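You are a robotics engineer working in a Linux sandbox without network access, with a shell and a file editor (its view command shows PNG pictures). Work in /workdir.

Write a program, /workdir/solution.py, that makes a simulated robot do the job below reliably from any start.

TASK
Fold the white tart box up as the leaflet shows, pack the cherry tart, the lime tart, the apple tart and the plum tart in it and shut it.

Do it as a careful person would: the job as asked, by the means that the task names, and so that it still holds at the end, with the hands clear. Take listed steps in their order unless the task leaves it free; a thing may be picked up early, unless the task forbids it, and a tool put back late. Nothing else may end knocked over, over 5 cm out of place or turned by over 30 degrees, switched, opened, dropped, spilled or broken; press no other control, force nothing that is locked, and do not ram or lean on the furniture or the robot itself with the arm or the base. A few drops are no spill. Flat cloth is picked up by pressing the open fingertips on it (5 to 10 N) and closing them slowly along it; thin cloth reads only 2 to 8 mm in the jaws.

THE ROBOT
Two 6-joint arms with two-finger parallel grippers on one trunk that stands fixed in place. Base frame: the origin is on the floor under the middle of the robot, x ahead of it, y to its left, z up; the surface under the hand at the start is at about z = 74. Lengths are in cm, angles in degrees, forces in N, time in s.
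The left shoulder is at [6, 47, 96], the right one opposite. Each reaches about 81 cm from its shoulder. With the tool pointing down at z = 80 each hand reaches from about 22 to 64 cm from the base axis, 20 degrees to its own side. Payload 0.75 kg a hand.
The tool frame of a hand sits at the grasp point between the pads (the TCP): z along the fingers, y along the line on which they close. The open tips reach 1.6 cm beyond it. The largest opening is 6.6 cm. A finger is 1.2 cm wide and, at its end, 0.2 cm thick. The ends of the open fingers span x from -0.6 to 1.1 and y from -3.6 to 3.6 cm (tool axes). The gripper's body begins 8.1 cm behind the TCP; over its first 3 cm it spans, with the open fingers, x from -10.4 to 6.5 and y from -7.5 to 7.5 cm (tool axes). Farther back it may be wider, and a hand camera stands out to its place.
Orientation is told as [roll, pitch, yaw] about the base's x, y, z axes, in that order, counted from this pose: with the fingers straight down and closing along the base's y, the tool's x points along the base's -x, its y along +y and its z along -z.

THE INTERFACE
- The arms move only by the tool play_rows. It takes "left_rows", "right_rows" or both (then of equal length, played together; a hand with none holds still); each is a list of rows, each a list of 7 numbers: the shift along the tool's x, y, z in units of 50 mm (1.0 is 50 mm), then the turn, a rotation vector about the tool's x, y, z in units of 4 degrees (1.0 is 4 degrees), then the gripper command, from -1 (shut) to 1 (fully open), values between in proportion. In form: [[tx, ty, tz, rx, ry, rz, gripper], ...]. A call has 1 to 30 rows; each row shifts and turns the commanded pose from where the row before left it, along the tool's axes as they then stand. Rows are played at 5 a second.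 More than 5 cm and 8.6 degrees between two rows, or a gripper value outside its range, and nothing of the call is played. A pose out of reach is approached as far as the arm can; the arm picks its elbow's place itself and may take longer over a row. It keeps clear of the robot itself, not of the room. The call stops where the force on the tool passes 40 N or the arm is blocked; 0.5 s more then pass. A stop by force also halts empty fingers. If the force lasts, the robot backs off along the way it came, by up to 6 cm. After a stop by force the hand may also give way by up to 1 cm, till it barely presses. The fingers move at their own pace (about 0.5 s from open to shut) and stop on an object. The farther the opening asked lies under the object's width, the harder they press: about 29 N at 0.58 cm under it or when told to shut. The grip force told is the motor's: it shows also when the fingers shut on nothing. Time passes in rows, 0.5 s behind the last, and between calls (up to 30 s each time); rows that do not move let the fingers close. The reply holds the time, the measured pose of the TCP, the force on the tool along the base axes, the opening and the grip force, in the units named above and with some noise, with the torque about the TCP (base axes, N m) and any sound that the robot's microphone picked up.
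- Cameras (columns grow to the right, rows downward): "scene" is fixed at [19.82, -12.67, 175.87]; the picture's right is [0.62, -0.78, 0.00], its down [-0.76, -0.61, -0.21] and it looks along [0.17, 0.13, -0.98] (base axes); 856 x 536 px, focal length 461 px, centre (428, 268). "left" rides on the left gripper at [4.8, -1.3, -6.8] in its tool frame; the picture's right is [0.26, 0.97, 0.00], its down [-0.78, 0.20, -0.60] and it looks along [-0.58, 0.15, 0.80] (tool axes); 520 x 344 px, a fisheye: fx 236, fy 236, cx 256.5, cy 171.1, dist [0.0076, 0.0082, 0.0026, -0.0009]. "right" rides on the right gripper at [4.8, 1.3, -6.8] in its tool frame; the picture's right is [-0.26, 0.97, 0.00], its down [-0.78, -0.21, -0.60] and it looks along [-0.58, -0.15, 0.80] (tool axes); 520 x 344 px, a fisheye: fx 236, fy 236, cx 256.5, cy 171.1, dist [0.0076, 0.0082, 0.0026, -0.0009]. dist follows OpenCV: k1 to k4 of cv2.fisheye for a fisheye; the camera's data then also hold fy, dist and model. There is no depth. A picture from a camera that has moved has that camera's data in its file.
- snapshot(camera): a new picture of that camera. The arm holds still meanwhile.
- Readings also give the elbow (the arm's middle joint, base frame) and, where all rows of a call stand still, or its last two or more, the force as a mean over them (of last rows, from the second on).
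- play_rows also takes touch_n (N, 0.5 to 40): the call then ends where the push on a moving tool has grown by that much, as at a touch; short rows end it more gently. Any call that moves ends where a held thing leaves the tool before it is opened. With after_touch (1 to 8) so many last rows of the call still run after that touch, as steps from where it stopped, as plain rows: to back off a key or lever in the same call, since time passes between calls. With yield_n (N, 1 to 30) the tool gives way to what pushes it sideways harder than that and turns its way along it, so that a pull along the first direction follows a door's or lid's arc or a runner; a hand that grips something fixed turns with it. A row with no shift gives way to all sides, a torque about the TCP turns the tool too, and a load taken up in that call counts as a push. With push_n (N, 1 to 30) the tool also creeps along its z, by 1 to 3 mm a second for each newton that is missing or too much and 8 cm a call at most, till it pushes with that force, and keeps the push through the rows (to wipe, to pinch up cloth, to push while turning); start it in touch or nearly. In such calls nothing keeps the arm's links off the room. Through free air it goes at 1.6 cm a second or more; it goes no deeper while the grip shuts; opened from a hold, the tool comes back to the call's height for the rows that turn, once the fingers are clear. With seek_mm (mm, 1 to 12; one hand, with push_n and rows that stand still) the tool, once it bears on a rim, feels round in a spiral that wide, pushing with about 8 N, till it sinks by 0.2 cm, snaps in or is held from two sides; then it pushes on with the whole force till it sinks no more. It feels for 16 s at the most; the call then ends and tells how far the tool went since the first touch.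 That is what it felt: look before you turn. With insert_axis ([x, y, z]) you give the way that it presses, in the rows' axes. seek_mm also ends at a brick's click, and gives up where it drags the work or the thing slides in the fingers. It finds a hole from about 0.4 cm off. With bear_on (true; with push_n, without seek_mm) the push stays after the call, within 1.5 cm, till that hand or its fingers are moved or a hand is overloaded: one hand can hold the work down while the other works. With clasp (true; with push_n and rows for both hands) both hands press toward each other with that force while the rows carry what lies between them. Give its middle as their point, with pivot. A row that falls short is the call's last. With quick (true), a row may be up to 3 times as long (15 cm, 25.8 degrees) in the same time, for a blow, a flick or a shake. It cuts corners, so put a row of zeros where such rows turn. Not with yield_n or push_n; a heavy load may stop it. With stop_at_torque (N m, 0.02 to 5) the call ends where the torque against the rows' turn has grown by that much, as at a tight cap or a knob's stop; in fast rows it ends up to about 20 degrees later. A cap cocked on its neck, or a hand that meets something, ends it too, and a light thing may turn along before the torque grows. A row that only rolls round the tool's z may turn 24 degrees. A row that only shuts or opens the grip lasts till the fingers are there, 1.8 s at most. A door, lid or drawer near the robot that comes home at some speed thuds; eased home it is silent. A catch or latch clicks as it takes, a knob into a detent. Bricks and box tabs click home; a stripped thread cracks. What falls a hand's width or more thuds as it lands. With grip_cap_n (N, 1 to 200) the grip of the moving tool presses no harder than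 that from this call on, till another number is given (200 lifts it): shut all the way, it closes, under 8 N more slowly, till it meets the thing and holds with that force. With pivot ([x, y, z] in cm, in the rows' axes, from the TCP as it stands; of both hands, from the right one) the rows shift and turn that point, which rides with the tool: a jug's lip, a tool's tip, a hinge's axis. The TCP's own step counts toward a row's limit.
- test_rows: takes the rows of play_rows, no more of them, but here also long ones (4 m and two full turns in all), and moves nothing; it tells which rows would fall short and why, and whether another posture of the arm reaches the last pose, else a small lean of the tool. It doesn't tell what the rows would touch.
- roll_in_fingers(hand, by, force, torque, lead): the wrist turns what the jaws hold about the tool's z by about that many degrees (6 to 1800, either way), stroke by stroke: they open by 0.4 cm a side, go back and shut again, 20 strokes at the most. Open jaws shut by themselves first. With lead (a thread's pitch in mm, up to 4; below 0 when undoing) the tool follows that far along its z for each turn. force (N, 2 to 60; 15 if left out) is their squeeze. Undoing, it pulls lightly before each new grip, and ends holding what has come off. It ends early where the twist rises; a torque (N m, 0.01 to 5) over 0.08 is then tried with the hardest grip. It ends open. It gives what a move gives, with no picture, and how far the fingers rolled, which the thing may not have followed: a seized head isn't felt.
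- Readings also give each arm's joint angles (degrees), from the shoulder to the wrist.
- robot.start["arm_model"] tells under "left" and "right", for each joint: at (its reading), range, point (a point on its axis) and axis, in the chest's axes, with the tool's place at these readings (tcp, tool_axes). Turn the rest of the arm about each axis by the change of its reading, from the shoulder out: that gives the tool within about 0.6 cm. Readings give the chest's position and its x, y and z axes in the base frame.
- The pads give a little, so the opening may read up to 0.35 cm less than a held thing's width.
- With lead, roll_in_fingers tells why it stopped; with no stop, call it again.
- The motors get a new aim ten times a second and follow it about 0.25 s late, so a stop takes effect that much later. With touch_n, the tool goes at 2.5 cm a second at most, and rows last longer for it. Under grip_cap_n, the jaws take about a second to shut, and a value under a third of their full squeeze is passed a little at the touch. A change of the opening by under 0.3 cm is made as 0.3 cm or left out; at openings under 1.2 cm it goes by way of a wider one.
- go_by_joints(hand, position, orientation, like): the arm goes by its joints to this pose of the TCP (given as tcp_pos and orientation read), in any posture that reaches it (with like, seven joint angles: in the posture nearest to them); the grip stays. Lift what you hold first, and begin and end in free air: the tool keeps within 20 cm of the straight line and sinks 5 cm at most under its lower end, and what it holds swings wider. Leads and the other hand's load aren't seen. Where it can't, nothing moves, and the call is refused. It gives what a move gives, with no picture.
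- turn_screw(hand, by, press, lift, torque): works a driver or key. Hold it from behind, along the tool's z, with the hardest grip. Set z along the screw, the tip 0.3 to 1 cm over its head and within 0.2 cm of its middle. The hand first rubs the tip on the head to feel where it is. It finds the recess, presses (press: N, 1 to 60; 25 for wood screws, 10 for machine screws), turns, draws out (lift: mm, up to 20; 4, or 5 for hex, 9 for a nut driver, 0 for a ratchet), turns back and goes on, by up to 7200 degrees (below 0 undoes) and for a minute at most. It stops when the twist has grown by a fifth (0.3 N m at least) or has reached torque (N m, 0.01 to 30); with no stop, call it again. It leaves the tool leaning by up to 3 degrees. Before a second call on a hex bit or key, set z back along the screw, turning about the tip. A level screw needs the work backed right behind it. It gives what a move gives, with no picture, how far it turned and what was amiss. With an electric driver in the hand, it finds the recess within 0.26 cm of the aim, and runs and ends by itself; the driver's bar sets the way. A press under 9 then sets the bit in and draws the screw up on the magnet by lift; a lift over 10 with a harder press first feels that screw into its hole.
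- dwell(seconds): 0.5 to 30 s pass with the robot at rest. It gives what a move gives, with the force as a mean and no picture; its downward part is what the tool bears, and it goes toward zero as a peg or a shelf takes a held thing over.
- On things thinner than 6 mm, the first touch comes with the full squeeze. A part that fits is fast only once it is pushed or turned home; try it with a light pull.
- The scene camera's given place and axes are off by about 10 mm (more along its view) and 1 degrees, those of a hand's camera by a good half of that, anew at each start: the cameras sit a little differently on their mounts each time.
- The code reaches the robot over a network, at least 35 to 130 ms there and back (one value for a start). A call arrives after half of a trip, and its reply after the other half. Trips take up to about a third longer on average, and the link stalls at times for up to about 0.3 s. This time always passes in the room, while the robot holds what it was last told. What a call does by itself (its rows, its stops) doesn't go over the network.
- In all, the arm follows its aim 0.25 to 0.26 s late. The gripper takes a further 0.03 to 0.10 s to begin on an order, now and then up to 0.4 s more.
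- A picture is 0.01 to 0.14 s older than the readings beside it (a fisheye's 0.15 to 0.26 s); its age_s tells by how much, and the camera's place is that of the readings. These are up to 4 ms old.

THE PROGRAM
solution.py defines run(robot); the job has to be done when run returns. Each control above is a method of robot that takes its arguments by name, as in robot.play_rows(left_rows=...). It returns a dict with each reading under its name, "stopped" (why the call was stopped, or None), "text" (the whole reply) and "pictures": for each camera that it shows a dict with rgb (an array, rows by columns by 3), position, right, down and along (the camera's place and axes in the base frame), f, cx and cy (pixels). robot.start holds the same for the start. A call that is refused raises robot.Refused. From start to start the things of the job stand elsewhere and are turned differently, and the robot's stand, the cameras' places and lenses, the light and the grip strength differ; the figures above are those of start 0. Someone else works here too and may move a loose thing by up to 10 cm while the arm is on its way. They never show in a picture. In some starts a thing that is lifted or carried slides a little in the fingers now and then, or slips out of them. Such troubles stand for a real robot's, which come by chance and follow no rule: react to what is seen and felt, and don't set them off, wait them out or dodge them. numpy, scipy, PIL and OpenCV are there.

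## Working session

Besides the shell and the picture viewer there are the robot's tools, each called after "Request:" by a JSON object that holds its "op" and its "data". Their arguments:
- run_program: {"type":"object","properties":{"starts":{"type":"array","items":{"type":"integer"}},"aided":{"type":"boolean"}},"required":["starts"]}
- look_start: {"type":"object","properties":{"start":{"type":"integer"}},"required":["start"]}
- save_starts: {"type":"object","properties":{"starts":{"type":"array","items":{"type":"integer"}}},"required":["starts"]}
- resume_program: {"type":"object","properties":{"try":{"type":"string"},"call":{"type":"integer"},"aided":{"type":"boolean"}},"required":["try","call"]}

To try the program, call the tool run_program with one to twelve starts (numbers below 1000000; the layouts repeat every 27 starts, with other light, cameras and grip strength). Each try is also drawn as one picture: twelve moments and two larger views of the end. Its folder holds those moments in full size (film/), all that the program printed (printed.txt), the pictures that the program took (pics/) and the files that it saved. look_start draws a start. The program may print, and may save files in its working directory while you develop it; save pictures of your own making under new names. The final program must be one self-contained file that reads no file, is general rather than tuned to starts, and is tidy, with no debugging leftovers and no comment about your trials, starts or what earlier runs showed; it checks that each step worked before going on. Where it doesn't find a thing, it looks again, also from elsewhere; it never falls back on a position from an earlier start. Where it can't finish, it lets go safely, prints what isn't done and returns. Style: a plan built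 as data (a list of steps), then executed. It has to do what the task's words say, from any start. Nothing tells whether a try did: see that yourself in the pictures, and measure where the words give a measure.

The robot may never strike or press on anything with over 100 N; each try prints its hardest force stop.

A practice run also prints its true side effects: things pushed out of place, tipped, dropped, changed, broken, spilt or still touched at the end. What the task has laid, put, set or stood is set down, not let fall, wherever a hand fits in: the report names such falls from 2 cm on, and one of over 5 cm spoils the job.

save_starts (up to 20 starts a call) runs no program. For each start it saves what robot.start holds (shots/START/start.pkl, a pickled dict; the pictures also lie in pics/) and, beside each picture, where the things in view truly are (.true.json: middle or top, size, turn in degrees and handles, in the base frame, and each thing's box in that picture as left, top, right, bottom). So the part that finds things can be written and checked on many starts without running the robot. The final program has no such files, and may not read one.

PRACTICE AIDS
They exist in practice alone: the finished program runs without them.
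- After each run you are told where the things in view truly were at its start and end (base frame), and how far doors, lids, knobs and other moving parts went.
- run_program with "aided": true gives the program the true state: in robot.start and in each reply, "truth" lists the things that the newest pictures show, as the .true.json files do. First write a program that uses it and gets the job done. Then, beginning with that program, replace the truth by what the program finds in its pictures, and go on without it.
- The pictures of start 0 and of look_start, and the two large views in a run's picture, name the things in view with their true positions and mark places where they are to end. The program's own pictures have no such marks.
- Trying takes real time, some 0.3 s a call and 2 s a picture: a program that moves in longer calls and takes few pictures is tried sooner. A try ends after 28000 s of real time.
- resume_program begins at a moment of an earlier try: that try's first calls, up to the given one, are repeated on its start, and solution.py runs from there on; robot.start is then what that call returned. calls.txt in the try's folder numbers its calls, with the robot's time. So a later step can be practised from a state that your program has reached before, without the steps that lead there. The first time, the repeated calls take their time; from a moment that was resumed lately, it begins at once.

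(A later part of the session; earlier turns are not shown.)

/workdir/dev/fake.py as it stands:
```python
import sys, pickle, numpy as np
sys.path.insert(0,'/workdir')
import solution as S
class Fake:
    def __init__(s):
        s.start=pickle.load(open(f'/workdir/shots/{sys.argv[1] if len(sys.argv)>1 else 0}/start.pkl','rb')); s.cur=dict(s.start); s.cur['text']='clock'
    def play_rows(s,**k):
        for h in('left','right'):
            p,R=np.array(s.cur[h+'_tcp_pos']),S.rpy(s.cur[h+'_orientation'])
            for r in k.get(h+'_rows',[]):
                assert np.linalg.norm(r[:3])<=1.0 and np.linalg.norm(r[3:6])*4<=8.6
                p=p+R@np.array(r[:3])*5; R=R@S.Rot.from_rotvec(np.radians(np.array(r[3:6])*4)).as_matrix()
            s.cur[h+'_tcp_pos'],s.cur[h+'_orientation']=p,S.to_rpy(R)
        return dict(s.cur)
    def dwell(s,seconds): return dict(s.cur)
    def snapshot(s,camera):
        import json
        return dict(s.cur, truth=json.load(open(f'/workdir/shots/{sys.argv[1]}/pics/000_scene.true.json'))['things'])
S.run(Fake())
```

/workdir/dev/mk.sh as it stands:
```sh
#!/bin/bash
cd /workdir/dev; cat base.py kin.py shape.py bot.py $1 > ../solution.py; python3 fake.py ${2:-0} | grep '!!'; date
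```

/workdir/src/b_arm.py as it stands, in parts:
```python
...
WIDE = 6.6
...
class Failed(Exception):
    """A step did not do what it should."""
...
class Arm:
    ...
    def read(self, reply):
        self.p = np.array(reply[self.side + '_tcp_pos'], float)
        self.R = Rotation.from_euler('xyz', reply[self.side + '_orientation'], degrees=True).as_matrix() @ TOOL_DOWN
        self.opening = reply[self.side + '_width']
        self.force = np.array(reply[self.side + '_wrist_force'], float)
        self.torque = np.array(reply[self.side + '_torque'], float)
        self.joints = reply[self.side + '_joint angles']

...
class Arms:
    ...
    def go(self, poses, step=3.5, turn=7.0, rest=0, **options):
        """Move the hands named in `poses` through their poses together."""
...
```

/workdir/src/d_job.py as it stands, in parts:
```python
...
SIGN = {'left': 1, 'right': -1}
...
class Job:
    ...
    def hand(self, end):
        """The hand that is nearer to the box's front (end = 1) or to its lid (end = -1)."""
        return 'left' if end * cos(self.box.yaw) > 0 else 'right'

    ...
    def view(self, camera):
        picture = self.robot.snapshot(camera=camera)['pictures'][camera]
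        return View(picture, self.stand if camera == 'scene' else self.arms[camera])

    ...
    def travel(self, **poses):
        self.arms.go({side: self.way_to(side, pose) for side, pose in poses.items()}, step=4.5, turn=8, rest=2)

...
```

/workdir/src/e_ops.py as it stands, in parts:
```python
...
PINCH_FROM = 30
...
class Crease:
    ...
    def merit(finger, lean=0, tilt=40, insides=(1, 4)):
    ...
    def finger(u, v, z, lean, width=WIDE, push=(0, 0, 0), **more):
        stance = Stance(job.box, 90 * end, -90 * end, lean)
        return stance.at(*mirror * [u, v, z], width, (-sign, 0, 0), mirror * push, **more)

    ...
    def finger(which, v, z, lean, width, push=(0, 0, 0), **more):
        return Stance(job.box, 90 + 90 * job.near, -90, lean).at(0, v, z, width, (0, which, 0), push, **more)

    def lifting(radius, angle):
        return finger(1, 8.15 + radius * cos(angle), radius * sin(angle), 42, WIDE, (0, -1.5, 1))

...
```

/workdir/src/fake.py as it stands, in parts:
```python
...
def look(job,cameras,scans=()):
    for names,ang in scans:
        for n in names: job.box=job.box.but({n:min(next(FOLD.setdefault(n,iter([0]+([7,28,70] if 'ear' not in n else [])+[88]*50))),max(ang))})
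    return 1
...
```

```bash
cd /workdir/src && cat e_ops.py z_dev.py x6.py x3.py mk.sh
```

```text
from d_job import *  # dev


# ---------------------------------------------------------------- folding a panel that lies on the table

SPRING_KEEP, SPRING_BACK = 0.565, 13.0    # a crease keeps this share of what it is folded beyond so many degrees
PINCH_FROM = 30
LENGTH = {'side': 5.15, 'wing': 4.43, 'flap': 4.2, 'inner': 5.0}


def fold_for(rest):
    """How far a crease has to be folded to come to rest at this angle."""
    return rest / SPRING_KEEP + SPRING_BACK


class Crease:
    """Poses of a hand whose jaws close across a crease, with the inner finger on the panel that stays down."""

    def __init__(self, box, name, station, finger, lean=0):
        _, at, way, _ = PANELS[name]
        self.out = box.R @ [*way, 0]
        self.axis = np.cross(self.out, Z)
        self.origin = box.point(*np.where(way, at, station))
        self.level = tool(sin(lean) * self.axis - cos(lean) * Z, -finger * self.out)
        self.finger = finger

    def pose(self, inside, z, tilt, width, press=0.0, inward=0.0, command=None, share=0.0, rows=1):
        """The inner fingertip is `inside` the crease at height z, and the outer one is raised by `tilt` degrees."""
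        R = rot(self.axis, tilt) @ self.level
        tip = fingertip(self.level, self.finger, width)
        point = self.origin - inside * self.out + z * Z
        across = np.array([0, -self.finger * width * share, 0])
        return Pose(point + R @ across, R, tip + across, width if command is None else command,
                    -press * Z - inward * self.out, rows)


def stroke_moves(crease, length, angle, wanted, tilt):
    """One stroke that folds a panel from where it rests toward the angle wanted: a list of (poses, options).

    The inner finger pins the box down. The outer one takes the panel's edge along as the hand tips over,
    and, once the panel stands high enough not to slip off, draws it in.
    """
    span = length * cos(angle) + CARD / 2 * sin(angle)
    inside = min(WIDE - 0.6 - span, length - 0.3)
    height = length * sin(angle)
    level, press, under = -2.6, 14, 0.8

    def width(tilt):
        return inside * cos(tilt) + np.sqrt(max(length ** 2 - (height + inside * sin(tilt)) ** 2, 0))

    def reached(tilt):
        return 90 + tilt + np.degrees(np.arcsin(min(inside * cos(tilt) / length, 1)))

    pinch = angle > PINCH_FROM
    start = [crease.pose(inside, height + 4, level, WIDE), crease.pose(inside, CARD + 0.4, level, WIDE, rows=2),
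             crease.pose(inside, CARD, level, WIDE, press, share=0.12, rows=3)]
    turn = [crease.pose(inside, CARD, level, inside + span, press, command=inside + span - under, share=0.12, rows=3)]
    turn += [crease.pose(inside, CARD, t, width(t), press, 2, width(t) - under) for t in tilt * np.array([0.22, 0.6, 1])]
    closed, draw = width(tilt), []
    if pinch:
        folded = min(wanted, reached(tilt))
        closed = min((inside * sin(folded) + CARD) / sin(folded - tilt), closed - under)
        draw = [crease.pose(inside, CARD, tilt, w, 10, 2) for w in np.linspace(width(tilt) - under, closed, 6)]
        draw += [crease.pose(inside, CARD, tilt, closed, 10, 2, closed - 0.3, rows=2)]
    back = [crease.pose(inside, CARD, tilt, w, 5) for w in np.linspace(closed, WIDE, int((WIDE - closed) / 0.6) + 3)]
    back += [crease.pose(inside, 3, tilt * 0.7, WIDE), crease.pose(inside, 8, tilt * 0.3, WIDE), crease.pose(9, 11, 0, WIDE)]
    back += back[-1:] * 2
    return [(start, {}), (turn, {'grip_cap_n': 9}), (draw, {'grip_cap_n': 14}), (back, {})]


def crease_panel(job, name, rest, peak, end, station):
    """Fold a panel up from the table, stroke by stroke, until it stays at the angle `rest`."""
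    side, length = job.hand(end), LENGTH[name.strip('+-')]

    standing = [other for other in CREASES if name not in carried_by(other)
                and sum(job.box.fold[crease] for crease in carried_by(other)) > 20]

    def merit(finger, lean=0, tilt=40, insides=(1, 4)):
        crease = Crease(job.box, name, station, finger, lean)
        least = 1.5
        for pose in [crease.pose(insides[0], CARD, 0, WIDE), crease.pose(insides[0], CARD, tilt, 5),
                     crease.pose(insides[1], CARD, tilt, 1.5)]:
            middles, radii = hand_spheres(pose.p, pose.R, pose.width)
            room = (job.box.distance(middles, standing) - radii).min() + 0.7 if standing else np.inf
            least = min(least, ease(side, pose.p, pose.R), room)
        facing_box = np.sign(crease.level[:, 0] @ (crease.origin - job.box.point(0, -5)))
        return least + 0.3 * facing_box - abs(lean) / 20 + tilt / 12

    finger = max((1, -1), key=merit)
    job.park(OTHER[side])
    job.travel(**{side: Crease(job.box, name, station, finger).pose(9, 11, 0, WIDE)})
    for _ in range(8):
        job.look(SIGN, [([name], np.arange(0, 100, 3))])
        angle = job.box.fold[name]
        if angle > rest:
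            return
        inside = min(WIDE - 0.6 - length * cos(angle), length)
        leans = (-18, -9, 0, 9, 18) if angle > PINCH_FROM else (0,)
        lean, tilt = max(((lean, tilt) for lean in leans for tilt in (32, 36, 40, 44)),
                         key=lambda choice: merit(finger, *choice, (inside, inside)))
        log('   stroke', finger, lean, tilt)  # log
        for poses, options in stroke_moves(Crease(job.box, name, station, finger, lean), length, angle, peak, tilt):
            if poses:
                job.arms.go({side: poses}, **options)
            if poses and options.get('grip_cap_n') == 14: job.view(OTHER[side])  # log
    raise Failed(f'the {name} would not fold')


# ---------------------------------------------------------------- moving and holding the box

def drag_box(job, x, y):
    """Slide the blank under the fingertips to where both hands reach all of it."""
    yaw = 180 * round(job.box.yaw / 180)
    spots, press, friction = {1: 11, -1: -19}, 8, 0.45
    for slack in (1, 1, 1.5, 2.5):
        box = job.box
        if np.hypot(box.x - x, box.y - y) < slack and abs(box.yaw - yaw) < 3 * slack:
            return

        def pressing(end, share, z, down=0.0, along=0.0):
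            share *= 1.07
            moved = Box(box.x + share * (x - box.x), box.y + share * (y - box.y), box.yaw + share * (yaw - box.yaw))
            spot = 3 * job.near, spots[end]
            way = moved.R.T @ unit(Box(x, y, yaw).point(*spot) - box.point(*spot))
            return Stance(moved, -90 * end).at(*spot, z, 3, push=along * way - down * Z, rows=2)

        job.travel(**{job.hand(end): pressing(end, 0, 2) for end in spots})
        job.arms.go({job.hand(end): [pressing(end, 0, CARD + 0.3), pressing(end, 0, CARD, press)]
                     + [pressing(end, share, CARD, press, friction * press) for share in np.linspace(0, 1, 6)]
                     + [pressing(end, 1, CARD, press, friction * press), pressing(end, 1, CARD, press),
                        pressing(end, 1, CARD + 0.5), pressing(end, 1, 11)] for end in spots}, rest=2)
        job.box = Box(x, y, yaw, box.fold)
        job.look(SIGN)
    raise Failed('the blank would not slide into reach')


def hold(job, end, v=5.0, lean=25, press=13):
    """Pin the box's floor down with the hand from that end."""
    stance, side = Stance(job.box, 90 + 90 * job.near, -90 * end, lean), job.hand(end)

    def at(z, down=0.0):
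        return stance.at(0, v * end, z, 1, (0, end, 0), -down * Z, rows=2)

    job.travel(**{side: at(2)})
    job.arms.go({side: [at(CARD + 0.3), at(CARD, press)]})


def fold_ear(job, end, sign):
    """Sweep an ear round with one fingertip, low down, and pinch it onto its side wall so that it stays in."""
    name = f"{'front' if end > 0 else 'back'} ear{'+' if sign > 0 else '-'}"
    side = job.hand(end)
    mirror = np.array([sign, end, 1])
    wall = 8.15 + 5 * cos(job.box.fold['side' + name[-1]])

    def finger(u, v, z, lean, width=WIDE, push=(0, 0, 0), **more):
        stance = Stance(job.box, 90 * end, -90 * end, lean)
        return stance.at(*mirror * [u, v, z], width, (-sign, 0, 0), mirror * push, **more)

    job.travel(**{side: finger(wall + 2.4, 12.3, 8, 40, 0.6)})
    job.arms.go({side: [finger(wall + 2.4, 12.3, 1.4, 40, 0.6), finger(8.2, 12.3, 1.4, 40, 1.5), finger(5.3, 11.0, 1.9, 40),
                        finger(4.2, 9.3, 2.3, 33), finger(4.0, 7.2, 2.3, 25, 6, (0, -1, 0)),
                        finger(4.6, 5.0, 2.2, 20, 5.2, (0, -1, 0))]}, step=1.5)
    job.view(job.hand(-end))  # log
    job.arms.go({side: [finger(5.5, 3.9, 2.0, 18, 4.1), finger(6.4, 3.4, 1.8, 18, 3), finger(7.2, 3.2, 1.8, 18, 2),
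                        finger(7.8, 3.2, 1.8, 18, 1.2), finger(7.8, 3.2, 1.8, 18, 1.2, command=0.3, rows=3)]}, grip_cap_n=16)
    job.view(job.hand(-end))  # log
    job.arms.go({side: [finger(6.4, 3.2, 1.8, 18, 2.1, rows=2), finger(4.8, 3.6, 2.2, 18, 3.6, rows=2), finger(3.6, 5, 2.8, 18, 4.7, rows=2),
                        finger(1.8, 6, 3.3, 18, 6.4, rows=3), finger(1.8, 6, 3.3, 18, 6.4), finger(2.2, 6.5, 5, 18), finger(2.5, 7, 10, 10)]}, step=2, rest=2)


def fold_ears(job, end):
    """Turn in both ears at one end of the box."""
    names = {sign: f"{'front' if end > 0 else 'back'} ear{'+' if sign > 0 else '-'}" for sign in (1, -1)}
    for _ in range(3):
        job.survey([([name], np.arange(-16, 112, 4)) for name in names.values()])
        todo = [sign for sign, name in names.items() if job.box.fold[name] < 60]
        if not todo:
            return
        job.park(job.hand(end))
        hold(job, -end)
        for sign in todo:
            fold_ear(job, end, sign)
    raise Failed('the ears would not stay in')


def roll_front(job):
    """Raise the front wall with the outer finger, and roll the inner wall down over the ears with the other."""
    side = job.hand(1)

    def finger(which, v, z, lean, width, push=(0, 0, 0), **more):
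        return Stance(job.box, 90 + 90 * job.near, -90, lean).at(0, v, z, width, (0, which, 0), push, **more)

    def lifting(radius, angle):
        return finger(1, 8.15 + radius * cos(angle), radius * sin(angle), 42, WIDE, (0, -1.5, 1))

    def rolling(v, z, lean, push, outside=8.45):
        return finger(-1, v, z, lean, (outside - v) / cos(lean), push)

    job.travel(**{side: finger(1, 17, 7, 42, WIDE)})
    job.arms.go({side: [finger(1, 15.8, 1.3, 42, WIDE), lifting(6.1, 14), lifting(5.9, 30), lifting(5.4, 48)]}, step=1.2)
    job.view(job.hand(-1))  # log
    job.arms.go({side: [lifting(4.4, 66), lifting(3.8, 80)]}, step=1.2)
    job.view(job.hand(-1))  # log
    job.arms.go({side: [rolling(4.4, 7.0, 35, (0, 0, 0), 8.7), rolling(4.4, 5.4, 22, (0, 0, -1), 8.6), rolling(4.9, 3.8, 10, (0, 1, -3))]}, step=1, grip_cap_n=20)
    job.view(job.hand(-1))  # log
    job.arms.go({side: [rolling(5.9, 2.5, 3, (0, 1, -3)), rolling(6.8, 1.9, 0, (0, 0, -2))]}, step=0.7)
    job.view(job.hand(-1))  # log
    job.arms.go({side: [finger(-1, 7.3, 1.5, 0, 1.0, (0, 0, -3), command=0.3, rows=5)]}, grip_cap_n=22)
    job.view(job.hand(-1))  # log
    job.arms.go({side: [finger(-1, 6.5, 1.5, 0, 2.6, rows=3), finger(-1, 6.5, 9, 0, 2.6)]}, step=2, rest=2)
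    job.view(side)  # log
    job.box = job.box.but({'front': 90, 'rim': 90, 'inner': 90})


# ================================================================ dev harness
import os, pickle, builtins, time, json
np.set_printoptions(precision=2, suppress=True, linewidth=220)
DRY = os.getcwd().startswith('/workdir/src')
def log(*a):
    if DRY: builtins.print(*a)
    else:
        with open('log.txt', 'a') as f: builtins.print(*a, file=f)
def start_no():
    try: return int(os.getcwd().split('start')[-1])
    except Exception: return int(os.environ.get('START', 0))
NAMES = {'front':'front wall','rim':'wall top','inner':'inner wall','back':'back wall','lid':'lid','flap':'lid flap',
 'side+':'left side','side-':'right side','wing+':'left lid wing','wing-':'right lid wing',
 'front ear+':'left front ear','front ear-':'right front ear','back ear+':'left back ear','back ear-':'right back ear'}
class Spy:
    """logs every call"""
    def __init__(s, robot, n=0):
        s.r = robot; s.start = robot.start; s.n = n; s.Refused = getattr(robot, 'Refused', Exception); s.last = s.moved = robot.start; s.truth = {}; s.frame = None
        s.note(robot.start)
    def note(s, r):
        s.seen = {t['name']: t for t in r.get('truth') or []}; s.truth.update(s.seen)
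    def play_rows(s, **k):
        r = s.r.play_rows(**k); s.n += 1; s.last = s.moved = r
        extra = [l for l in r['text'].split('\n') if not l.startswith(('clock', 'left_', 'right_', 'chest', 'left joints', 'right joints', 'stops so'))]
        if extra: log('   !!', extra)
        return r
    def snapshot(s, camera):
        r = s.r.snapshot(camera=camera); s.n += 1; s.note(r)
        if s.seen:
            b = s.seen.get('white tart box')
            log(f'   [{s.n}] {camera} TRUTH', b and (b['centre'], b['yaw'] % 360 - 180, b['tilt']),
                {k: s.seen['white tart box ' + v]['now'] for k, v in NAMES.items() if abs(s.seen.get('white tart box ' + v, {'now': 0})['now']) > .9})
        if not DRY:
            with open('snaps.pkl', 'ab') as f: pickle.dump((s.n, camera, {k: v for k, v in (s.moved | r).items() if k not in ('text', 'arm_model')}), f)
        return r
    def __getattr__(s, name):
        def call(**k):
            r = getattr(s.r, name)(**k); s.n += 1; s.last = r; return r
        return call
def cheat(job):
    T = job.robot.truth
    job.box = job.box.but({k: T['white tart box ' + v]['now'] for k, v in NAMES.items() if 'white tart box ' + v in T})
_go = Arms.go
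def spy_go(self, poses, step=3.5, turn=7.0, rest=0, **options):
    spy = self.robot
    ways = {h: self[h].route(poses[h], step, turn) if h in poses else [(*self[h].want, self[h].width, 0, 0)] for h in SHOULDER}
    n = max(map(len, ways.values()))
    g = min((hand_gap(*(w[min(i, len(w) - 1)][:3] for w in ways.values())), i) for i in range(n))
    if g[0] < 1.5: log('   !!GAP', spy.n + 1, np.round(g, 1))
    for h in poses:
        e = min((ease(h, *w[:2]), i) for i, w in enumerate(ways[h]))
        if e[0] < 0: log('   !!EASE', spy.n + 1, h, np.round(e, 1), joints_for(h, *ways[h][e[1]][:2]))
        f = min((lambda P, r: (P[6:, 2] - r[6:]).min() - 74)(*hand_spheres(*w[:3])) for w in ways[h])
        if f < .5: log('   !!FLOOR', spy.n + 1, h, round(f, 1))
    ok = None
    try: _go(self, poses, step, turn, rest, **options)
    except Stopped as e: ok = e
    box = spy.frame() if spy.frame else Box(0, 0, 0); B, c = box.R, box.point(0, 0)
    for h in poses:
        a = self[h]; tip = poses[h][-1].tip; p, R = a.true_pose(); w = poses[h][-1]
        f = lambda p, R: B.T @ (p + R @ tip - c)
        log(f"[{spy.n}] t={spy.last['clock']:.0f} {h[0]} want {f(w.p, w.R)} off {f(p, R) - f(w.p, w.R)} r {(B.T @ np.degrees(logm(R @ w.R.T))).round(1)} F {(B.T @ a.force).round(0)} T {(B.T @ a.torque)} w {a.opening} gf {spy.last[h + '_finger_force']}")
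    if ok: raise ok
Arms.go = spy_go
class Pick(pickle.Pickler):
    def persistent_id(self, obj): return obj.__name__ if isinstance(obj, type) and obj.__module__ == __name__ else None
class Unpick(pickle.Unpickler):
    def persistent_load(self, name): return globals()[name]
def dev_run(robot, plan, resume=None, stop=None):
    """resume=(folder, step): go on from the state saved before that step"""
    first = 0
    if resume:
        first = resume[1]; n, job = Unpick(open(f'/workdir/runs/{resume[0]}/state{first}.pkl', 'rb')).load()
        spy = Spy(robot, n); job.robot = job.arms.robot = spy
    else:
        spy = Spy(robot); job = Job(spy)
    spy.frame = lambda: job.box or Box(0, 0, 0)
    def save(k):
        job.robot = job.arms.robot = None
        with open('/tmp/state.pkl' if DRY else f'state{k}.pkl', 'wb') as f: Pick(f).dump((spy.n, job))
        job.robot = job.arms.robot = spy
    for k, (step, *args) in list(enumerate(plan))[first:stop]:
        save(k); log(f'STEP {k} after call {spy.n} t={spy.last["clock"]:.0f}', step.__name__, args)
        try: attempt(job, step, *args)
        except Failed as e: log('FAILED', e); builtins.print('FAILED', e); return
    save(k + 1); log(f'STEP {k + 1} after call {spy.n} t={spy.last["clock"]:.0f}')
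def park(job, end): job.park(job.hand(end))
def peek(job): cheat(job); job.survey(); job.view('scene')
PLAN = [None] * 5 + [(fold_ears, 1), (fold_ears, -1), (crease_panel, 'inner', 64, 160, 1, 0), (park, 1), (hold, -1, 5.5, 30), (roll_front,), (peek,)]
_attempt = attempt
def attempt(job, step, *a): (step(job, *a) if step is roll_front else _attempt(job, step, *a))
def run(robot): dev_run(robot, PLAN, (f'035_start{start_no()}', 5))
def park(job, end): job.park(job.hand(end))
def peek(job): cheat(job); job.survey(); job.view('scene')
PLAN = [(find_box,), (drag_box, 38.3, 3), (crease_panel, 'side+', 81, 160, 1, 6.5), (drag_box, 39.7, 2.5), (crease_panel, 'side-', 81, 160, 1, 5),
        (fold_ears, 1), (fold_ears, -1),
        (crease_panel, 'inner', 16, 90, 1, -2), (park, 1), (hold, -1, 5.5, 30), (roll_front,), (peek,)]
def run(robot): dev_run(robot, PLAN)
#!/bin/bash
# mk.sh EXP START : library + harness + experiment -> solution.py, then a dry run
cd /workdir/src; cat [a-y]_*.py z_dev.py $1 | grep -v '# dev$' > ../solution.py; [ -n "$2" ] && python3 fake.py $2 | grep -e '!!' -e Error; date
```

```bash
cd /workdir/src && cat lg.py sn.py fake.py util.py t14.py; ls ../runs | tail -20; ls ../start0 ../start0/pics; python3 lg.py 037_start19 7 8
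```

```text
# lg.py RUN from to [moves] : short log
import sys,re,glob
L=open(sorted(glob.glob(f'/workdir/runs/{sys.argv[1]}*'))[-1]+'/log.txt').read().split('\n'); a,b=int(sys.argv[2]),int(sys.argv[3]); mv=len(sys.argv)>4
step=-1; last=None; T={}
for l in L:
    if l.startswith('STEP'): step=int(l.split()[1])
    if not a<=step<=b: continue
    if l.startswith('[') and not mv: continue
    if 'TRUTH' in l:
        h,t=l.split('TRUTH'); i=t.index('{'); d={k:v for k,v in eval(t[i:]).items() if abs(v)>2 or abs(T.get(k,0))>2}; ch={k:v for k,v in d.items() if abs(v-T.get(k,0))>1.5}; T.update(ch)
        if not ch and t[:i]==last: continue
        last=t[:i]; l=h+t[:i]+str(ch)
    if 'SEE' in l:
        i,j=l.index('{'),l.index('}')+1; d=eval(l[i:j]); l=l[:i]+str({k:d.get(k,0) for k in set(d)|set(T) if abs(d.get(k,0)-T.get(k,0))>3})+l[j:]
    l=re.sub(r' T \[.*?\]','',l); l=re.sub(r' +',' ',l).replace('want ','').replace("'",'').replace('[ ','[').replace(' ]',']').replace('. ',' ').replace('.]',']')
    print(l[:170])
# sn.py RUN cols width n n n ... : montage of the snapshots with these call numbers
import sys
from util import *
runs=sys.argv[1].split(','); ims=[]; lab=[]
for run in runs:
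    S={n:(c,r) for n,c,r in snaps(run)}
    for n in map(int,sys.argv[4:]):
        if n in S: c,r=S[n]; ims.append(r['pictures'][c]['rgb']); lab.append(f'{run[-2:]}:{n} {c}')
montage(ims,int(sys.argv[2]),int(sys.argv[3]),labels=lab)
import sys, os, pickle, json, numpy as np
N=int(sys.argv[1]) if len(sys.argv)>1 else 0; os.environ['START']=str(N)
sys.path.insert(0,'/workdir')
import runpy, types
S=types.SimpleNamespace(**runpy.run_path('/workdir/solution.py'))
from scipy.spatial.transform import Rotation as Rot
from util import *
class Fake:
    Refused=RuntimeError
    def __init__(s):
        s.start=shot(N%27); s.start['truth']=list(shot_truth(N%27).values()); s.cur=dict(s.start); s.cur['text']='clock'; s.rows=0
    def play_rows(s,**k):
        for h in('left','right'):
            p,R=np.array(s.cur[h+'_tcp_pos']),Rot.from_euler('xyz',s.cur[h+'_orientation'],degrees=True).as_matrix()@S.TOOL_DOWN
            for r in k.get(h+'_rows',[]):
                assert np.linalg.norm(r[:3])<=1.0 and np.linalg.norm(r[3:6])*4<=8.6
                p=p+R@np.array(r[:3])*5; R=R@Rot.from_rotvec(np.radians(np.array(r[3:6])*4)).as_matrix(); s.cur[h+'_width']=round((r[6]+1)*3.3,2)
            s.cur[h+'_tcp_pos'],s.cur[h+'_orientation']=p,Rot.from_matrix(R@S.TOOL_DOWN).as_euler('xyz',degrees=True)
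        s.cur['clock']+=.6+.2*max(len(k.get(h+'_rows',[])) for h in('left','right'))
        return dict(s.cur)
    def go_by_joints(s,hand,position,orientation,like):
        s.cur[hand+'_tcp_pos'],s.cur[hand+'_orientation']=position,orientation; s.cur['clock']+=2; return dict(s.cur)
    def dwell(s,seconds): return dict(s.cur)
    def snapshot(s,camera): return dict(s.cur)
FOLD={}
def look(job,cameras,scans=()):
    for names,ang in scans:
        for n in names: job.box=job.box.but({n:min(next(FOLD.setdefault(n,iter([0]+([7,28,70] if 'ear' not in n else [])+[88]*50))),max(ang))})
    return 1
if not os.environ.get('REAL_LOOK'): S.Job.look=look
F=Fake(); S.run(F); print('!! sim time',F.cur['clock'])
import json, pickle, glob, os, time
import numpy as np
from PIL import Image
np.set_printoptions(precision=2, suppress=True, linewidth=200)
NAMES = {'front':'front wall','rim':'wall top','inner':'inner wall','back':'back wall','lid':'lid','flap':'lid flap',
 'side+':'left side','side-':'right side','wing+':'left lid wing','wing-':'right lid wing',
 'front ear+':'left front ear','front ear-':'right front ear','back ear+':'left back ear','back ear-':'right back ear'}
def shot_truth(i):
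    T={}
    for c in ['scene','left','right']:
        for t in json.load(open(f'/workdir/shots/{i}/pics/000_{c}.true.json'))['things']: T[t['name']]=t
    return T
def shot(i): return pickle.load(open(f'/workdir/shots/{i}/start.pkl','rb'))
def load_pic(path):
    p=json.load(open(path+'.json')); p['rgb']=np.array(Image.open(path+'.png').convert('RGB')); return p
def montage(ims, cols, w, out='/tmp/m.png', labels=None):
    from PIL import ImageDraw
    ims=[Image.fromarray(i) if isinstance(i,np.ndarray) else i for i in ims]
    ims=[i.resize((w,int(i.height*w/i.width)),Image.LANCZOS) for i in ims]
    h=max(i.height for i in ims); M=Image.new('RGB',(cols*w,-(-len(ims)//cols)*h))
    for k,i in enumerate(ims):
        if labels: ImageDraw.Draw(i).text((3,3),str(labels[k]),fill=(0,255,255))
        M.paste(i,((k%cols)*w,(k//cols)*h))
    M.save(out); print(M.size)
def overlay(view, box, scale=2):
    import cv2
    im=cv2.resize(view.rgb,None,fx=scale,fy=scale,interpolation=cv2.INTER_CUBIC).copy()
    P,px,n,o=view.outline(box)
    if len(P):
        off,cl=view.find_edges(px,n,4)
        for p,c,d in zip(px,cl,off): cv2.circle(im,tuple(int(v) for v in ((p+.5)*scale-.5).round()),1,(0,200,0) if c and abs(d-view.own[6])<1.2 else (255,0,0),-1)
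    return im
def snaps(run):
    run=sorted(glob.glob(f'/workdir/runs/{run}*'))[-1]; out=[]
    with open(run+'/snaps.pkl','rb') as f:
        while True:
            try: out.append(pickle.load(f))
            except EOFError: return out
def true_flat(T):
    """x,y,yaw from the parts' centres of a flat blank"""
    c=np.array(T['white tart box']['centre'][:2]); A=[];B=[]
    for n,uv in (('lid flap',(0,-30.7)),('lid',(0,-20.9)),('inner wall',(0,16.45)),('wall top',(0,13.6)),('front wall',(0,10.72)),('back wall',(0,-10.72)),('left side',(10.72,0)),('right side',(-10.72,0)),('',(0,0))):
        t=T.get(('white tart box '+n).strip())
        if t: A.append(uv); B.append(t['centre'][:2])
    A=np.array(A,float);B=np.array(B); a=A-A.mean(0); b=B-B.mean(0)
    th=np.arctan2((a[:,0]*b[:,1]-a[:,1]*b[:,0]).sum(),(a*b).sum()); R=np.array([[np.cos(th),-np.sin(th)],[np.sin(th),np.cos(th)]])
    return (*(B.mean(0)-R@A.mean(0)),np.degrees(th))
class _Un(pickle.Unpickler):
    def persistent_load(self, name): return self.G[name]
def load_state(run,k,G):
    u=_Un(open(sorted(glob.glob(f'/workdir/runs/{run}*'))[-1]+f'/state{k}.pkl','rb')); u.G=G; return u.load()[1]
def truth_folds(r,old=None):
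    T={t['name']:t for t in r.get('truth') or []}
    return (old or {})|{k:T['white tart box '+v]['now'] for k,v in NAMES.items() if 'white tart box '+v in T}
class Replay:
    """a robot that serves recorded snapshots"""
    def __init__(s,job,S): s.job,s.S=job,list(S); job.robot=s
    def snapshot(s,camera):
        n,c,r=s.S.pop(0); assert c==camera,(n,c,camera)
        for a in s.job.arms.arm.values(): a.read(r)
        return r
from util import *
from e_ops import *
import itertools
class A:
    def __init__(s): s.poses=[]
class FJ(Job):
    def __init__(s,box): s.box=box; s.P=[]; s.arms=s
    def go(s,poses,**k):
        for h,w in poses.items(): s.P+=[(h,p) for p in w]
    def travel(s,**p): s.go({h:[q] for h,q in p.items()})
    def view(s,*a): pass
    def look(s,*a): pass
def best(box,end,ops):
    j=FJ(box)
    for f,*a in ops: f(j,*a)
    W=[(p.p,p.R,min(p.width,WIDE)) for h,p in j.P]; side=j.hand(end); out=[]
    for v,look,toward,lean,w in itertools.product(range(-6,7,1),(0,90,180,270),(0,),(10,18,25,32),(3,6.6)):
        if look*end in(180,-180): look=-180*end
        p=Stance(box,look,-90*end,lean).at(0,v,CARD,w); m,r=hand_spheres(p.p,p.R,w)
        c=(box.distance(m)-r)[6:].min(); g=min(hand_gap((p.p,p.R,w),x) for x in W); e=ease(side,p.p,p.R)
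        out.append((min(c+.7,g,e+2),v,look,lean,w,c,g,e))
    for o in sorted(out)[::-1][:7]: print('  ',np.round(o,1))
if __name__=='__main__':
    F={'side+':87,'side-':87}; fe={'front ear+':95,'front ear-':95}; be={'back ear+':95,'back ear-':95}
    print('front ears'); best(Box(40,2,0,F),-1,[(fold_ear,1,1),(fold_ear,1,-1)])
    print('back ears'); best(Box(40,2,0,F|fe),1,[(fold_ear,-1,1),(fold_ear,-1,-1)])
    print('roll'); best(Box(40,2,0,F|fe|be),-1,[(roll_front,)])
028_start19
028_start46
028_start73
029_start100
029_start16
029_start19
030_start16
030_start19
031_start0
032_start0
032_start16
032_start9
033_start16
033_start19
034_start16
034_start19
035_start16
035_start19
036_start19
037_start19
../start0:
pics

../start0/pics:
000_left.json
000_left.png
000_right.json
000_right.png
000_scene.json
000_scene.png
STEP 7 after call 136 t=261 crease_panel [inner, 64, 160, 1, 0]
 [139] left ([41.1, 1.2, 74.2], 1.0, 0) {side+: 82.8, side-: 86.0, front ear+: 92.5, front ear-: 93.4, back ear+: 92.5, back ear-: 93.9}
 SEE [41.27 1.36 1.66] {} 0.94
 stroke 1 0 36
 [144] left ([40.9, 0.8, 74.2], 0.0, 0) {inner: 6.4}
 SEE [41.04 0.93 0.45] {} 0.92
 stroke 1 0 36
 [149] left ([40.7, 0.5, 74.2], -1.0, 0) {inner: 10.8}
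 SEE [40.85 0.66 -0.45] {} 0.94
 stroke 1 0 36
 [154] left ([40.5, 0.1, 74.2], -2.0, 0) {inner: 16.5}
 SEE [40.66 0.23 -2.09] {} 0.93
 stroke 1 0 36
 [159] left ([40.2, -0.3, 74.2], -4.0, 0) {rim: 2.1, inner: 20.8}
 SEE [40.4 -0.11 -3.4] {inner: 23.9} 0.92
 stroke 1 0 32
 [164] left ([40.3, -0.5, 74.2], -4.0, 0) {inner: 24.2}
 SEE [40.52 -0.37 -3.52] {inner: 28.0} 0.92
 stroke 1 0 32
 [169] left ([40.5, -0.9, 74.2], -4.0, 0) {inner: 28.4}
 SEE [40.6 -0.67 -3.6] {inner: 31.9} 0.93
 stroke 1 0 32
 [174] right ([40.5, -1.0, 74.1], -4.0, 0) {rim: 9.9, inner: 111.1, front ear-: 100.0}
 [176] left ([40.5, -1.5, 74.1], -3.0, 0) {rim: 3.0, inner: 56.2, front ear-: 93.7}
 SEE [40.62 -1.28 -3.15] {} 0.91
 stroke 1 9 32
 [181] right ([40.5, -1.8, 74.1], -4.0, 0) {rim: 11.4, inner: 140.2, front ear-: 119.6}
 RETRY the inner would not fold
FAILED the inner would not fold
```

View /workdir/start0/pics/000_scene.png

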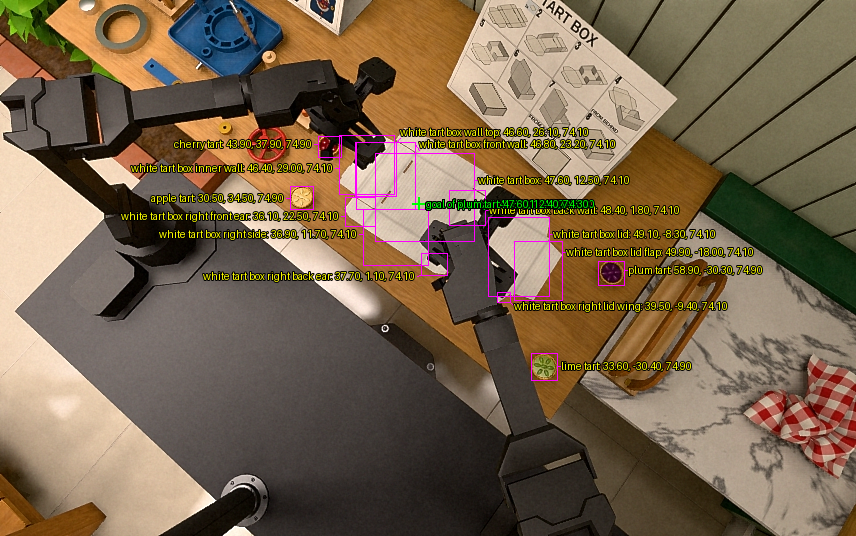

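```bash
cd /workdir/src && python3 - <<'E'
s=open('e_ops.py').read()
s=s.replace("""    for _ in range(8):
        job.look(SIGN, [([name], np.arange(0, 100, 3))])
        angle = job.box.fold[name]
        if angle > rest:
            return
""","""    for strokes_left in range(10, -1, -1):
        job.look(SIGN, [([name], np.arange(0, 100, 3))])
        angle = job.box.fold[name]
        if angle > rest:
            return
        if not strokes_left:
            raise Failed(f'the {name} would not fold')
""")
s=s.replace("""        leans = (-18, -9, 0, 9, 18) if angle > PINCH_FROM else (0,)
        lean, tilt = max(((lean, tilt) for lean in leans for tilt in (32, 36, 40, 44)),
                         key=lambda choice: merit(finger, *choice, (inside, inside)))
""","""        choices = [(lean, tilt) for lean in (-18, -9, 0, 9, 18) for tilt in (32, 36, 40, 44)] if angle > PINCH_FROM else [
            (0, tilt) for tilt in ((44,) if name == 'inner' else (32, 36, 40, 44))]
        lean, tilt = max(choices, key=lambda choice: merit(finger, *choice, (inside, inside)))
""")
s=s.replace("""    raise Failed(f'the {name} would not fold')


# ---------------------------------------------------------------- moving""","""

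# ---------------------------------------------------------------- moving""")
open('e_ops.py','w').write(s)
E
sed -i "s/(f'035_start{start_no()}', 5)/(f'037_start{start_no()}', 7)/" x6.py && ./mk.sh x6.py 19
```

```text
!! sim time 58.0
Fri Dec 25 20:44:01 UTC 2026
```

Request:
{"op": "resume_program", "data": {"try": "037_start19", "call": 136, "aided": true}}

```text
start 19: the program ran to its end; ended at 346 s after 51 calls; force stops 0; side effects: none; picture: runs/038_start19/film.png
truly, at the start (base frame, cm): white tart box middle [46.2, 0.7, 74.1], turned 179.0 degrees; cherry tart middle [32.0, 30.9, 74.9], turned 63.0 degrees; white tart box inside top [46.2, 0.5, 74.3], turned 179.0 degrees; lime tart middle [30.0, -32.7, 74.9], turned 111.0 degrees; apple tart middle [50.0, 27.5, 74.9], turned 12.0 degrees; plum tart middle [62.6, -31.4, 74.9], turned 45.0 degrees; white tart box right back ear middle [35.3, -9.8, 74.1], turned to 0.0 degrees (shut 90.0, open 0.0); white tart box right front ear middle [35.7, 11.7, 74.1], turned to -0.0 degrees (shut 90.0, open 0.0); white tart box right lid wing middle [36.1, -20.4, 74.1], turned to 0.0 degrees (shut 90.0, open 0.0); white tart box back wall middle [46.0, -10.0, 74.1], turned to -0.0 degrees (shut 90.0, open 0.0); white tart box right side middle [35.5, 0.9, 74.1], turned to -0.0 degrees (shut 90.0, open 0.0); white tart box lid middle [45.7, -20.2, 74.1], turned to 0.0 degrees (shut 90.0, open 0.0); white tart box inner wall middle [46.6, 17.1, 74.1], turned to 0.0 degrees (shut 90.0, open 0.0); white tart box wall top middle [46.5, 14.3, 74.1], turned to -0.0 degrees (shut 90.0, open 0.0); white tart box front wall middle [46.4, 11.4, 74.1], turned to -0.0 degrees (shut 90.0,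 open 0.0); white tart box lid flap middle [45.5, -30.0, 74.1], turned to 0.0 degrees (shut 90.0, open 0.0)
truly, at the end (base frame, cm): white tart box middle [37.8, -1.2, 74.1], turned 175.0 degrees; cherry tart middle [32.0, 30.9, 74.9], turned 63.0 degrees; white tart box inside top [37.8, -1.4, 74.3], turned 175.0 degrees; lime tart middle [26.7, -33.4, 74.9], turned 112.0 degrees; apple tart middle [50.0, 27.5, 74.9], turned 12.0 degrees; plum tart middle [62.6, -31.4, 74.9], turned 45.0 degrees; white tart box right front ear middle [33.0, 6.8, 76.9], turned to 93.5 degrees (shut 90.0, open 0.0); white tart box right back ear middle [31.7, -8.4, 76.9], turned to 93.6 degrees (shut 90.0, open 0.0); white tart box inner wall middle [39.1, 13.6, 76.5], turned to 65.3 degrees (shut 90.0, open 0.0); white tart box left back ear middle [42.9, -9.4, 77.1], turned to 92.0 degrees (shut 90.0, open 0.0); white tart box left front ear middle [44.1, 6.1, 77.1], turned to 90.1 degrees (shut 90.0, open 0.0); white tart box front wall middle [38.7, 9.4, 74.2], turned to 0.1 degrees (shut 90.0, open 0.0); white tart box back wall middle [36.9, -11.9, 74.2], turned to 0.1 degrees (shut 90.0, open 0.0); white tart box wall top middle [39.0, 12.3, 74.2], turned to 1.4 degrees (shut 90.0, open 0.0); white tart box right side middle [29.5, -0.6, 76.7], turned to 85.1 degrees (shut 90.0, open 0.0); white tart box lid middle [36.1, -22.1, 74.2], turned to -0.1 degrees (shut 90.0, open 0.0)
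truly, parts that move: white tart box right back ear turns from 90 (shut) to 0 (open) degrees: 0 at the start, -10.1 to 172 on the way, 93.6 at the end; white tart box right front ear turns from 90 (shut) to 0 (open) degrees: -0 at the start, -10 to 172 on the way, 93.5 at the end; white tart box right lid wing turns from 90 (shut) to 0 (open) degrees: 0 at the start, 0 to 0.5 on the way, 0.4 at the end; white tart box back wall turns from 90 (shut) to 0 (open) degrees: -0 at the start, -0 to 0.3 on the way, 0.1 at the end; white tart box right side turns from 90 (shut) to 0 (open) degrees: -0 at the start, -0 to 92 on the way, 85.1 at the end; white tart box lid turns from 90 (shut) to 0 (open) degrees: 0 at the start, -0.3 to 0 on the way, -0.1 at the end; white tart box inner wall turns from 90 (shut) to 0 (open) degrees: 0 at the start, 0 to 123.8 on the way, 65.3 at the end; white tart box wall top turns from 90 (shut) to 0 (open) degrees: -0 at the start, -0 to 12.8 on the way, 1.4 at the end
```

```bash
cd /workdir/src && python3 lg.py 038_start19 7 8; python3 lg.py 038_start19 9 12 1; tail -3 ../runs/038_start19/calls.txt
```

```text
STEP 7 after call 136 t=261 crease_panel [inner, 64, 160, 1, 0]
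 [139] left ([41.1, 1.2, 74.2], 1.0, 0) {side+: 82.8, side-: 86.0, front ear+: 92.5, front ear-: 93.4, back ear+: 92.5, back ear-: 93.9}
 SEE [41.29 1.34 1.61] {} 0.93
 stroke 1 0 44
 [144] left ([40.5, 0.5, 74.2], 0.0, 0) {inner: 9.1}
 SEE [40.62 0.7 0.26] {} 0.94
 stroke 1 0 44
 [149] left ([39.7, -0.3, 74.2], -2.0, 0) {inner: 16.7, side+: 81.1, front ear+: 90.1}
 SEE [39.83 -0.13 -1.59] {inner: 20.1} 0.93
 stroke 1 0 44
 [154] left ([39.0, -0.8, 74.2], -4.0, 0) {inner: 26.2}
 SEE [39.12 -0.62 -3.28] {} 0.93
 stroke 1 0 44
 !!EASE 157 left [-0 10] [-56.09 80.01 29.16 25.99 106.65 126.58]
 !!EASE 158 left [-0 0] [-56.09 80.01 29.16 25.99 106.65 126.58]
 [159] left ([38.3, -0.7, 74.2], -4.0, 0) {rim: 2.6, inner: 38.5}
 SEE [38.43 -0.49 -3.62] {} 0.91
 stroke 1 0 36
 [164] right ([38.3, -0.8, 74.1], -4.0, 0) {rim: 7.6, inner: 123.8, front ear-: 110.4}
 [166] left ([37.9, -1.2, 74.2], -5.0, 0) {rim: 3.0, inner: 64.2, front ear-: 93.7}
 SEE [38.07 -1.01 -4.56] {} 0.92
STEP 8 after call 167 t=317 park [1]
STEP 9 after call 168 t=322 hold [-1, 5.5, 30]
[169] t=325 r [-0 -5.5 2] off [-0.11 -0.19 -0.22] r [-0.4 0.3 -0.3] F [-1 -1 3] w 0.99 gf 0.1
[170] t=326 r [-0 -5.5 0.3] off [-0.04 -0.12 0.2] r [-0 -0.3 0.8] F [-4 -8 24] w 0.93 gf 0.0
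STEP 10 after call 170 t=326 roll_front []
[171] t=330 l [0.45 15.62 10.4] off [-0.19 -0.11 -0.13] r [0.2 -0 -0] F [-5 1 1] w 6.57 gf 0.0
[172] t=332 l [-0 11.76 4.01] off [0.17 0.37 -0.19] r [-0.2 -0 0.8] F [-1 4 -3] w 6.6 gf 0.7
 [173] right ([38.0, -1.0, 74.1], -5.0, 0) {front: 10.1, rim: 8.8, inner: 109.0, side+: 81.0, side-: 85.2, front ear+: 90.1, front ear-: 93.5, back ear+: 92.1, back ear-:
[174] t=334 l [0 8.81 3.74] off [-0.41 -0.71 0.24] r [-0.4 0 -0.1] F [-5 4 2] w 6.57 gf 0.0
 [175] right ([38.0, -1.0, 74.1], -5.0, 0) {rim: 1.4, inner: 66.4}
[176] t=336 l [0 4.9 3.8] off [-0.09 0.62 -0.65] r [0.8 0.2 0.3] F [-5 7 1] w 3.57 gf 0.0
[178] t=337 l [0 6.8 1.9] off [-0.2 0.2 -0.29] r [0.3 -0.2 0.3] F [-6 7 2] w 1.65 gf 0.0
[180] t=339 l [-0 7.3 1.5] off [-0.35 0.14 -0.53] r [0.3 -0.1 0.3] F [1 -1 2] w 0.24 gf 0.0
[182] t=342 l [-0 6.5 9] off [-0.2 0.02 -0.44] r [0.4 -0.1 -0.1] F [-0 -0 -4] w 2.64 gf 0.0
STEP 11 after call 183 t=342 peek []
[184] t=346 l [-2 10.34 14.74] off [-0.12 -0.01 -0.23] r [0.2 -0.1 0.3] F [5 -5 -1] w 6.6 gf 0.1
[184] t=346 r [-2 -10.34 14.74] off [0.13 0.06 -0.13] r [-0 -0.1 -0.1] F [-0 1 -4] w 6.6 gf 0.1
 [185] left ([37.8, -1.2, 74.1], -5.0, 0) {}
 SEE [37.95 -0.97 -4.67] {front: 0} 0.84
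STEP 12 after call 187 t=346

185 345.7 s snapshot
186 345.8 s snapshot
187 346.1 s snapshot
```

View /workdir/runs/038_start19/film.png

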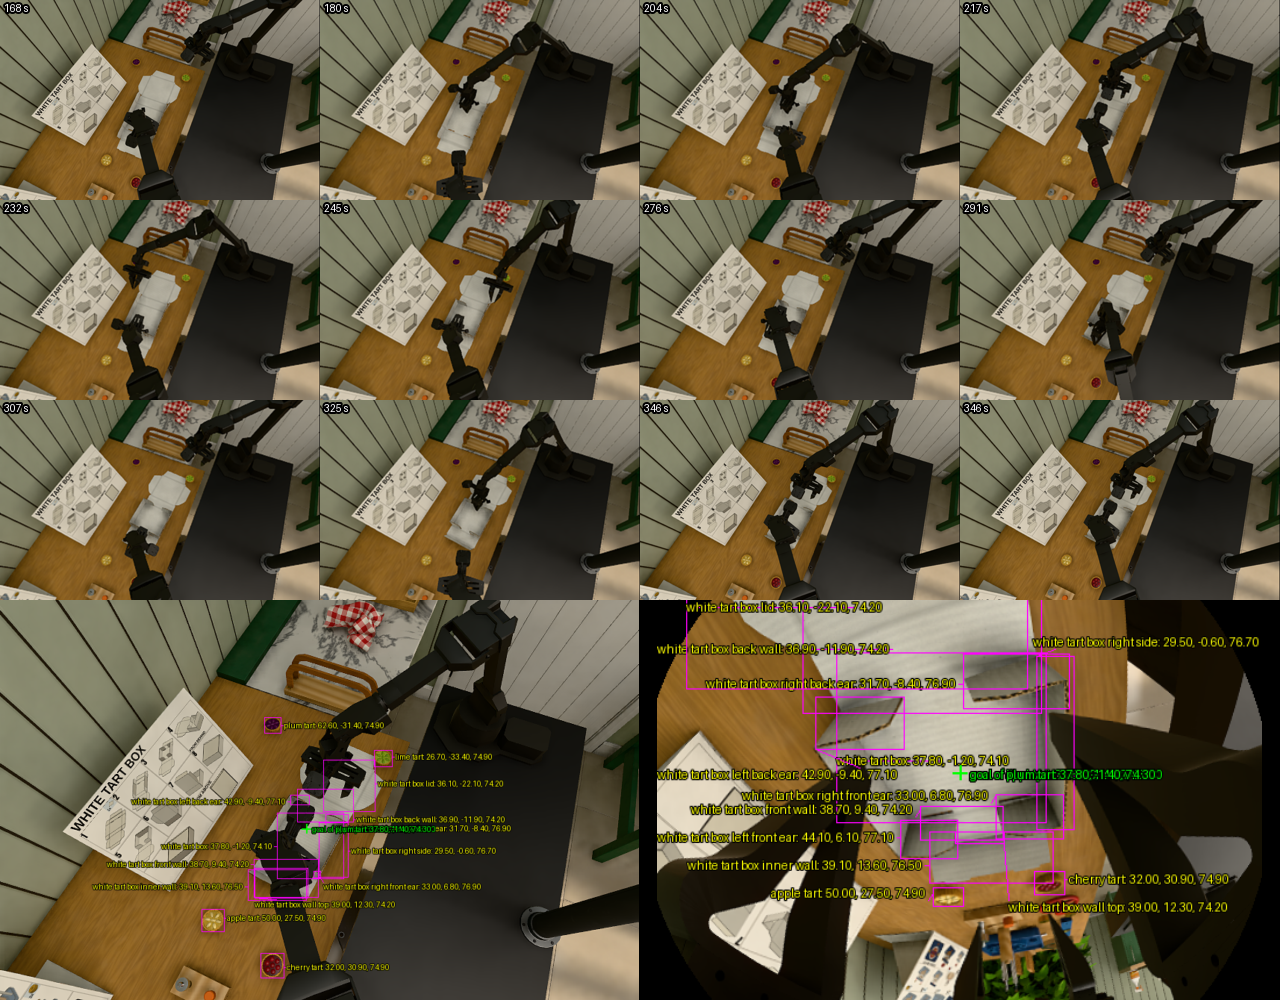

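```bash
cd /workdir/src && python3 - <<'E'
s=open('e_ops.py').read()
s=s.replace("""    job.travel(**{side: finger(1, 17, 7, 42, WIDE)})
    job.arms.go({side: [finger(1, 15.8, 1.3, 42, WIDE), lifting(6.1, 14), lifting(5.9, 30), lifting(5.4, 48)]}, step=1.2)
    job.view(job.hand(-1))  # log
""","""    job.travel(**{side: finger(1, 18, 7, 42, WIDE)})
    job.arms.go({side: [finger(1, 16.5, 1, 42, WIDE), finger(1, 15.2, 0, 42, WIDE, (0, 0, -3), rows=2),
                        finger(1, 14.0, 0, 42, WIDE, (0, -6, -2), rows=3)]}, step=1.2)
    job.view(job.hand(-1))  # log
    job.arms.go({side: [finger(1, 13.8, 1.5, 42, WIDE, (0, -5, 1), rows=3)]}, step=1.2)
    job.view(job.hand(-1))  # log
    job.arms.go({side: [lifting(5.0, 26), lifting(4.4, 45)]}, step=0.7)
    job.view(job.hand(-1))  # log
""")
open('e_ops.py','w').write(s)
E
sed -i "s/(f'037_start{start_no()}', 7)/(f'038_start{start_no()}', 10)/" x6.py && ./mk.sh x6.py 19
```

```text
!! sim time 20.8
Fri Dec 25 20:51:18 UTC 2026
```

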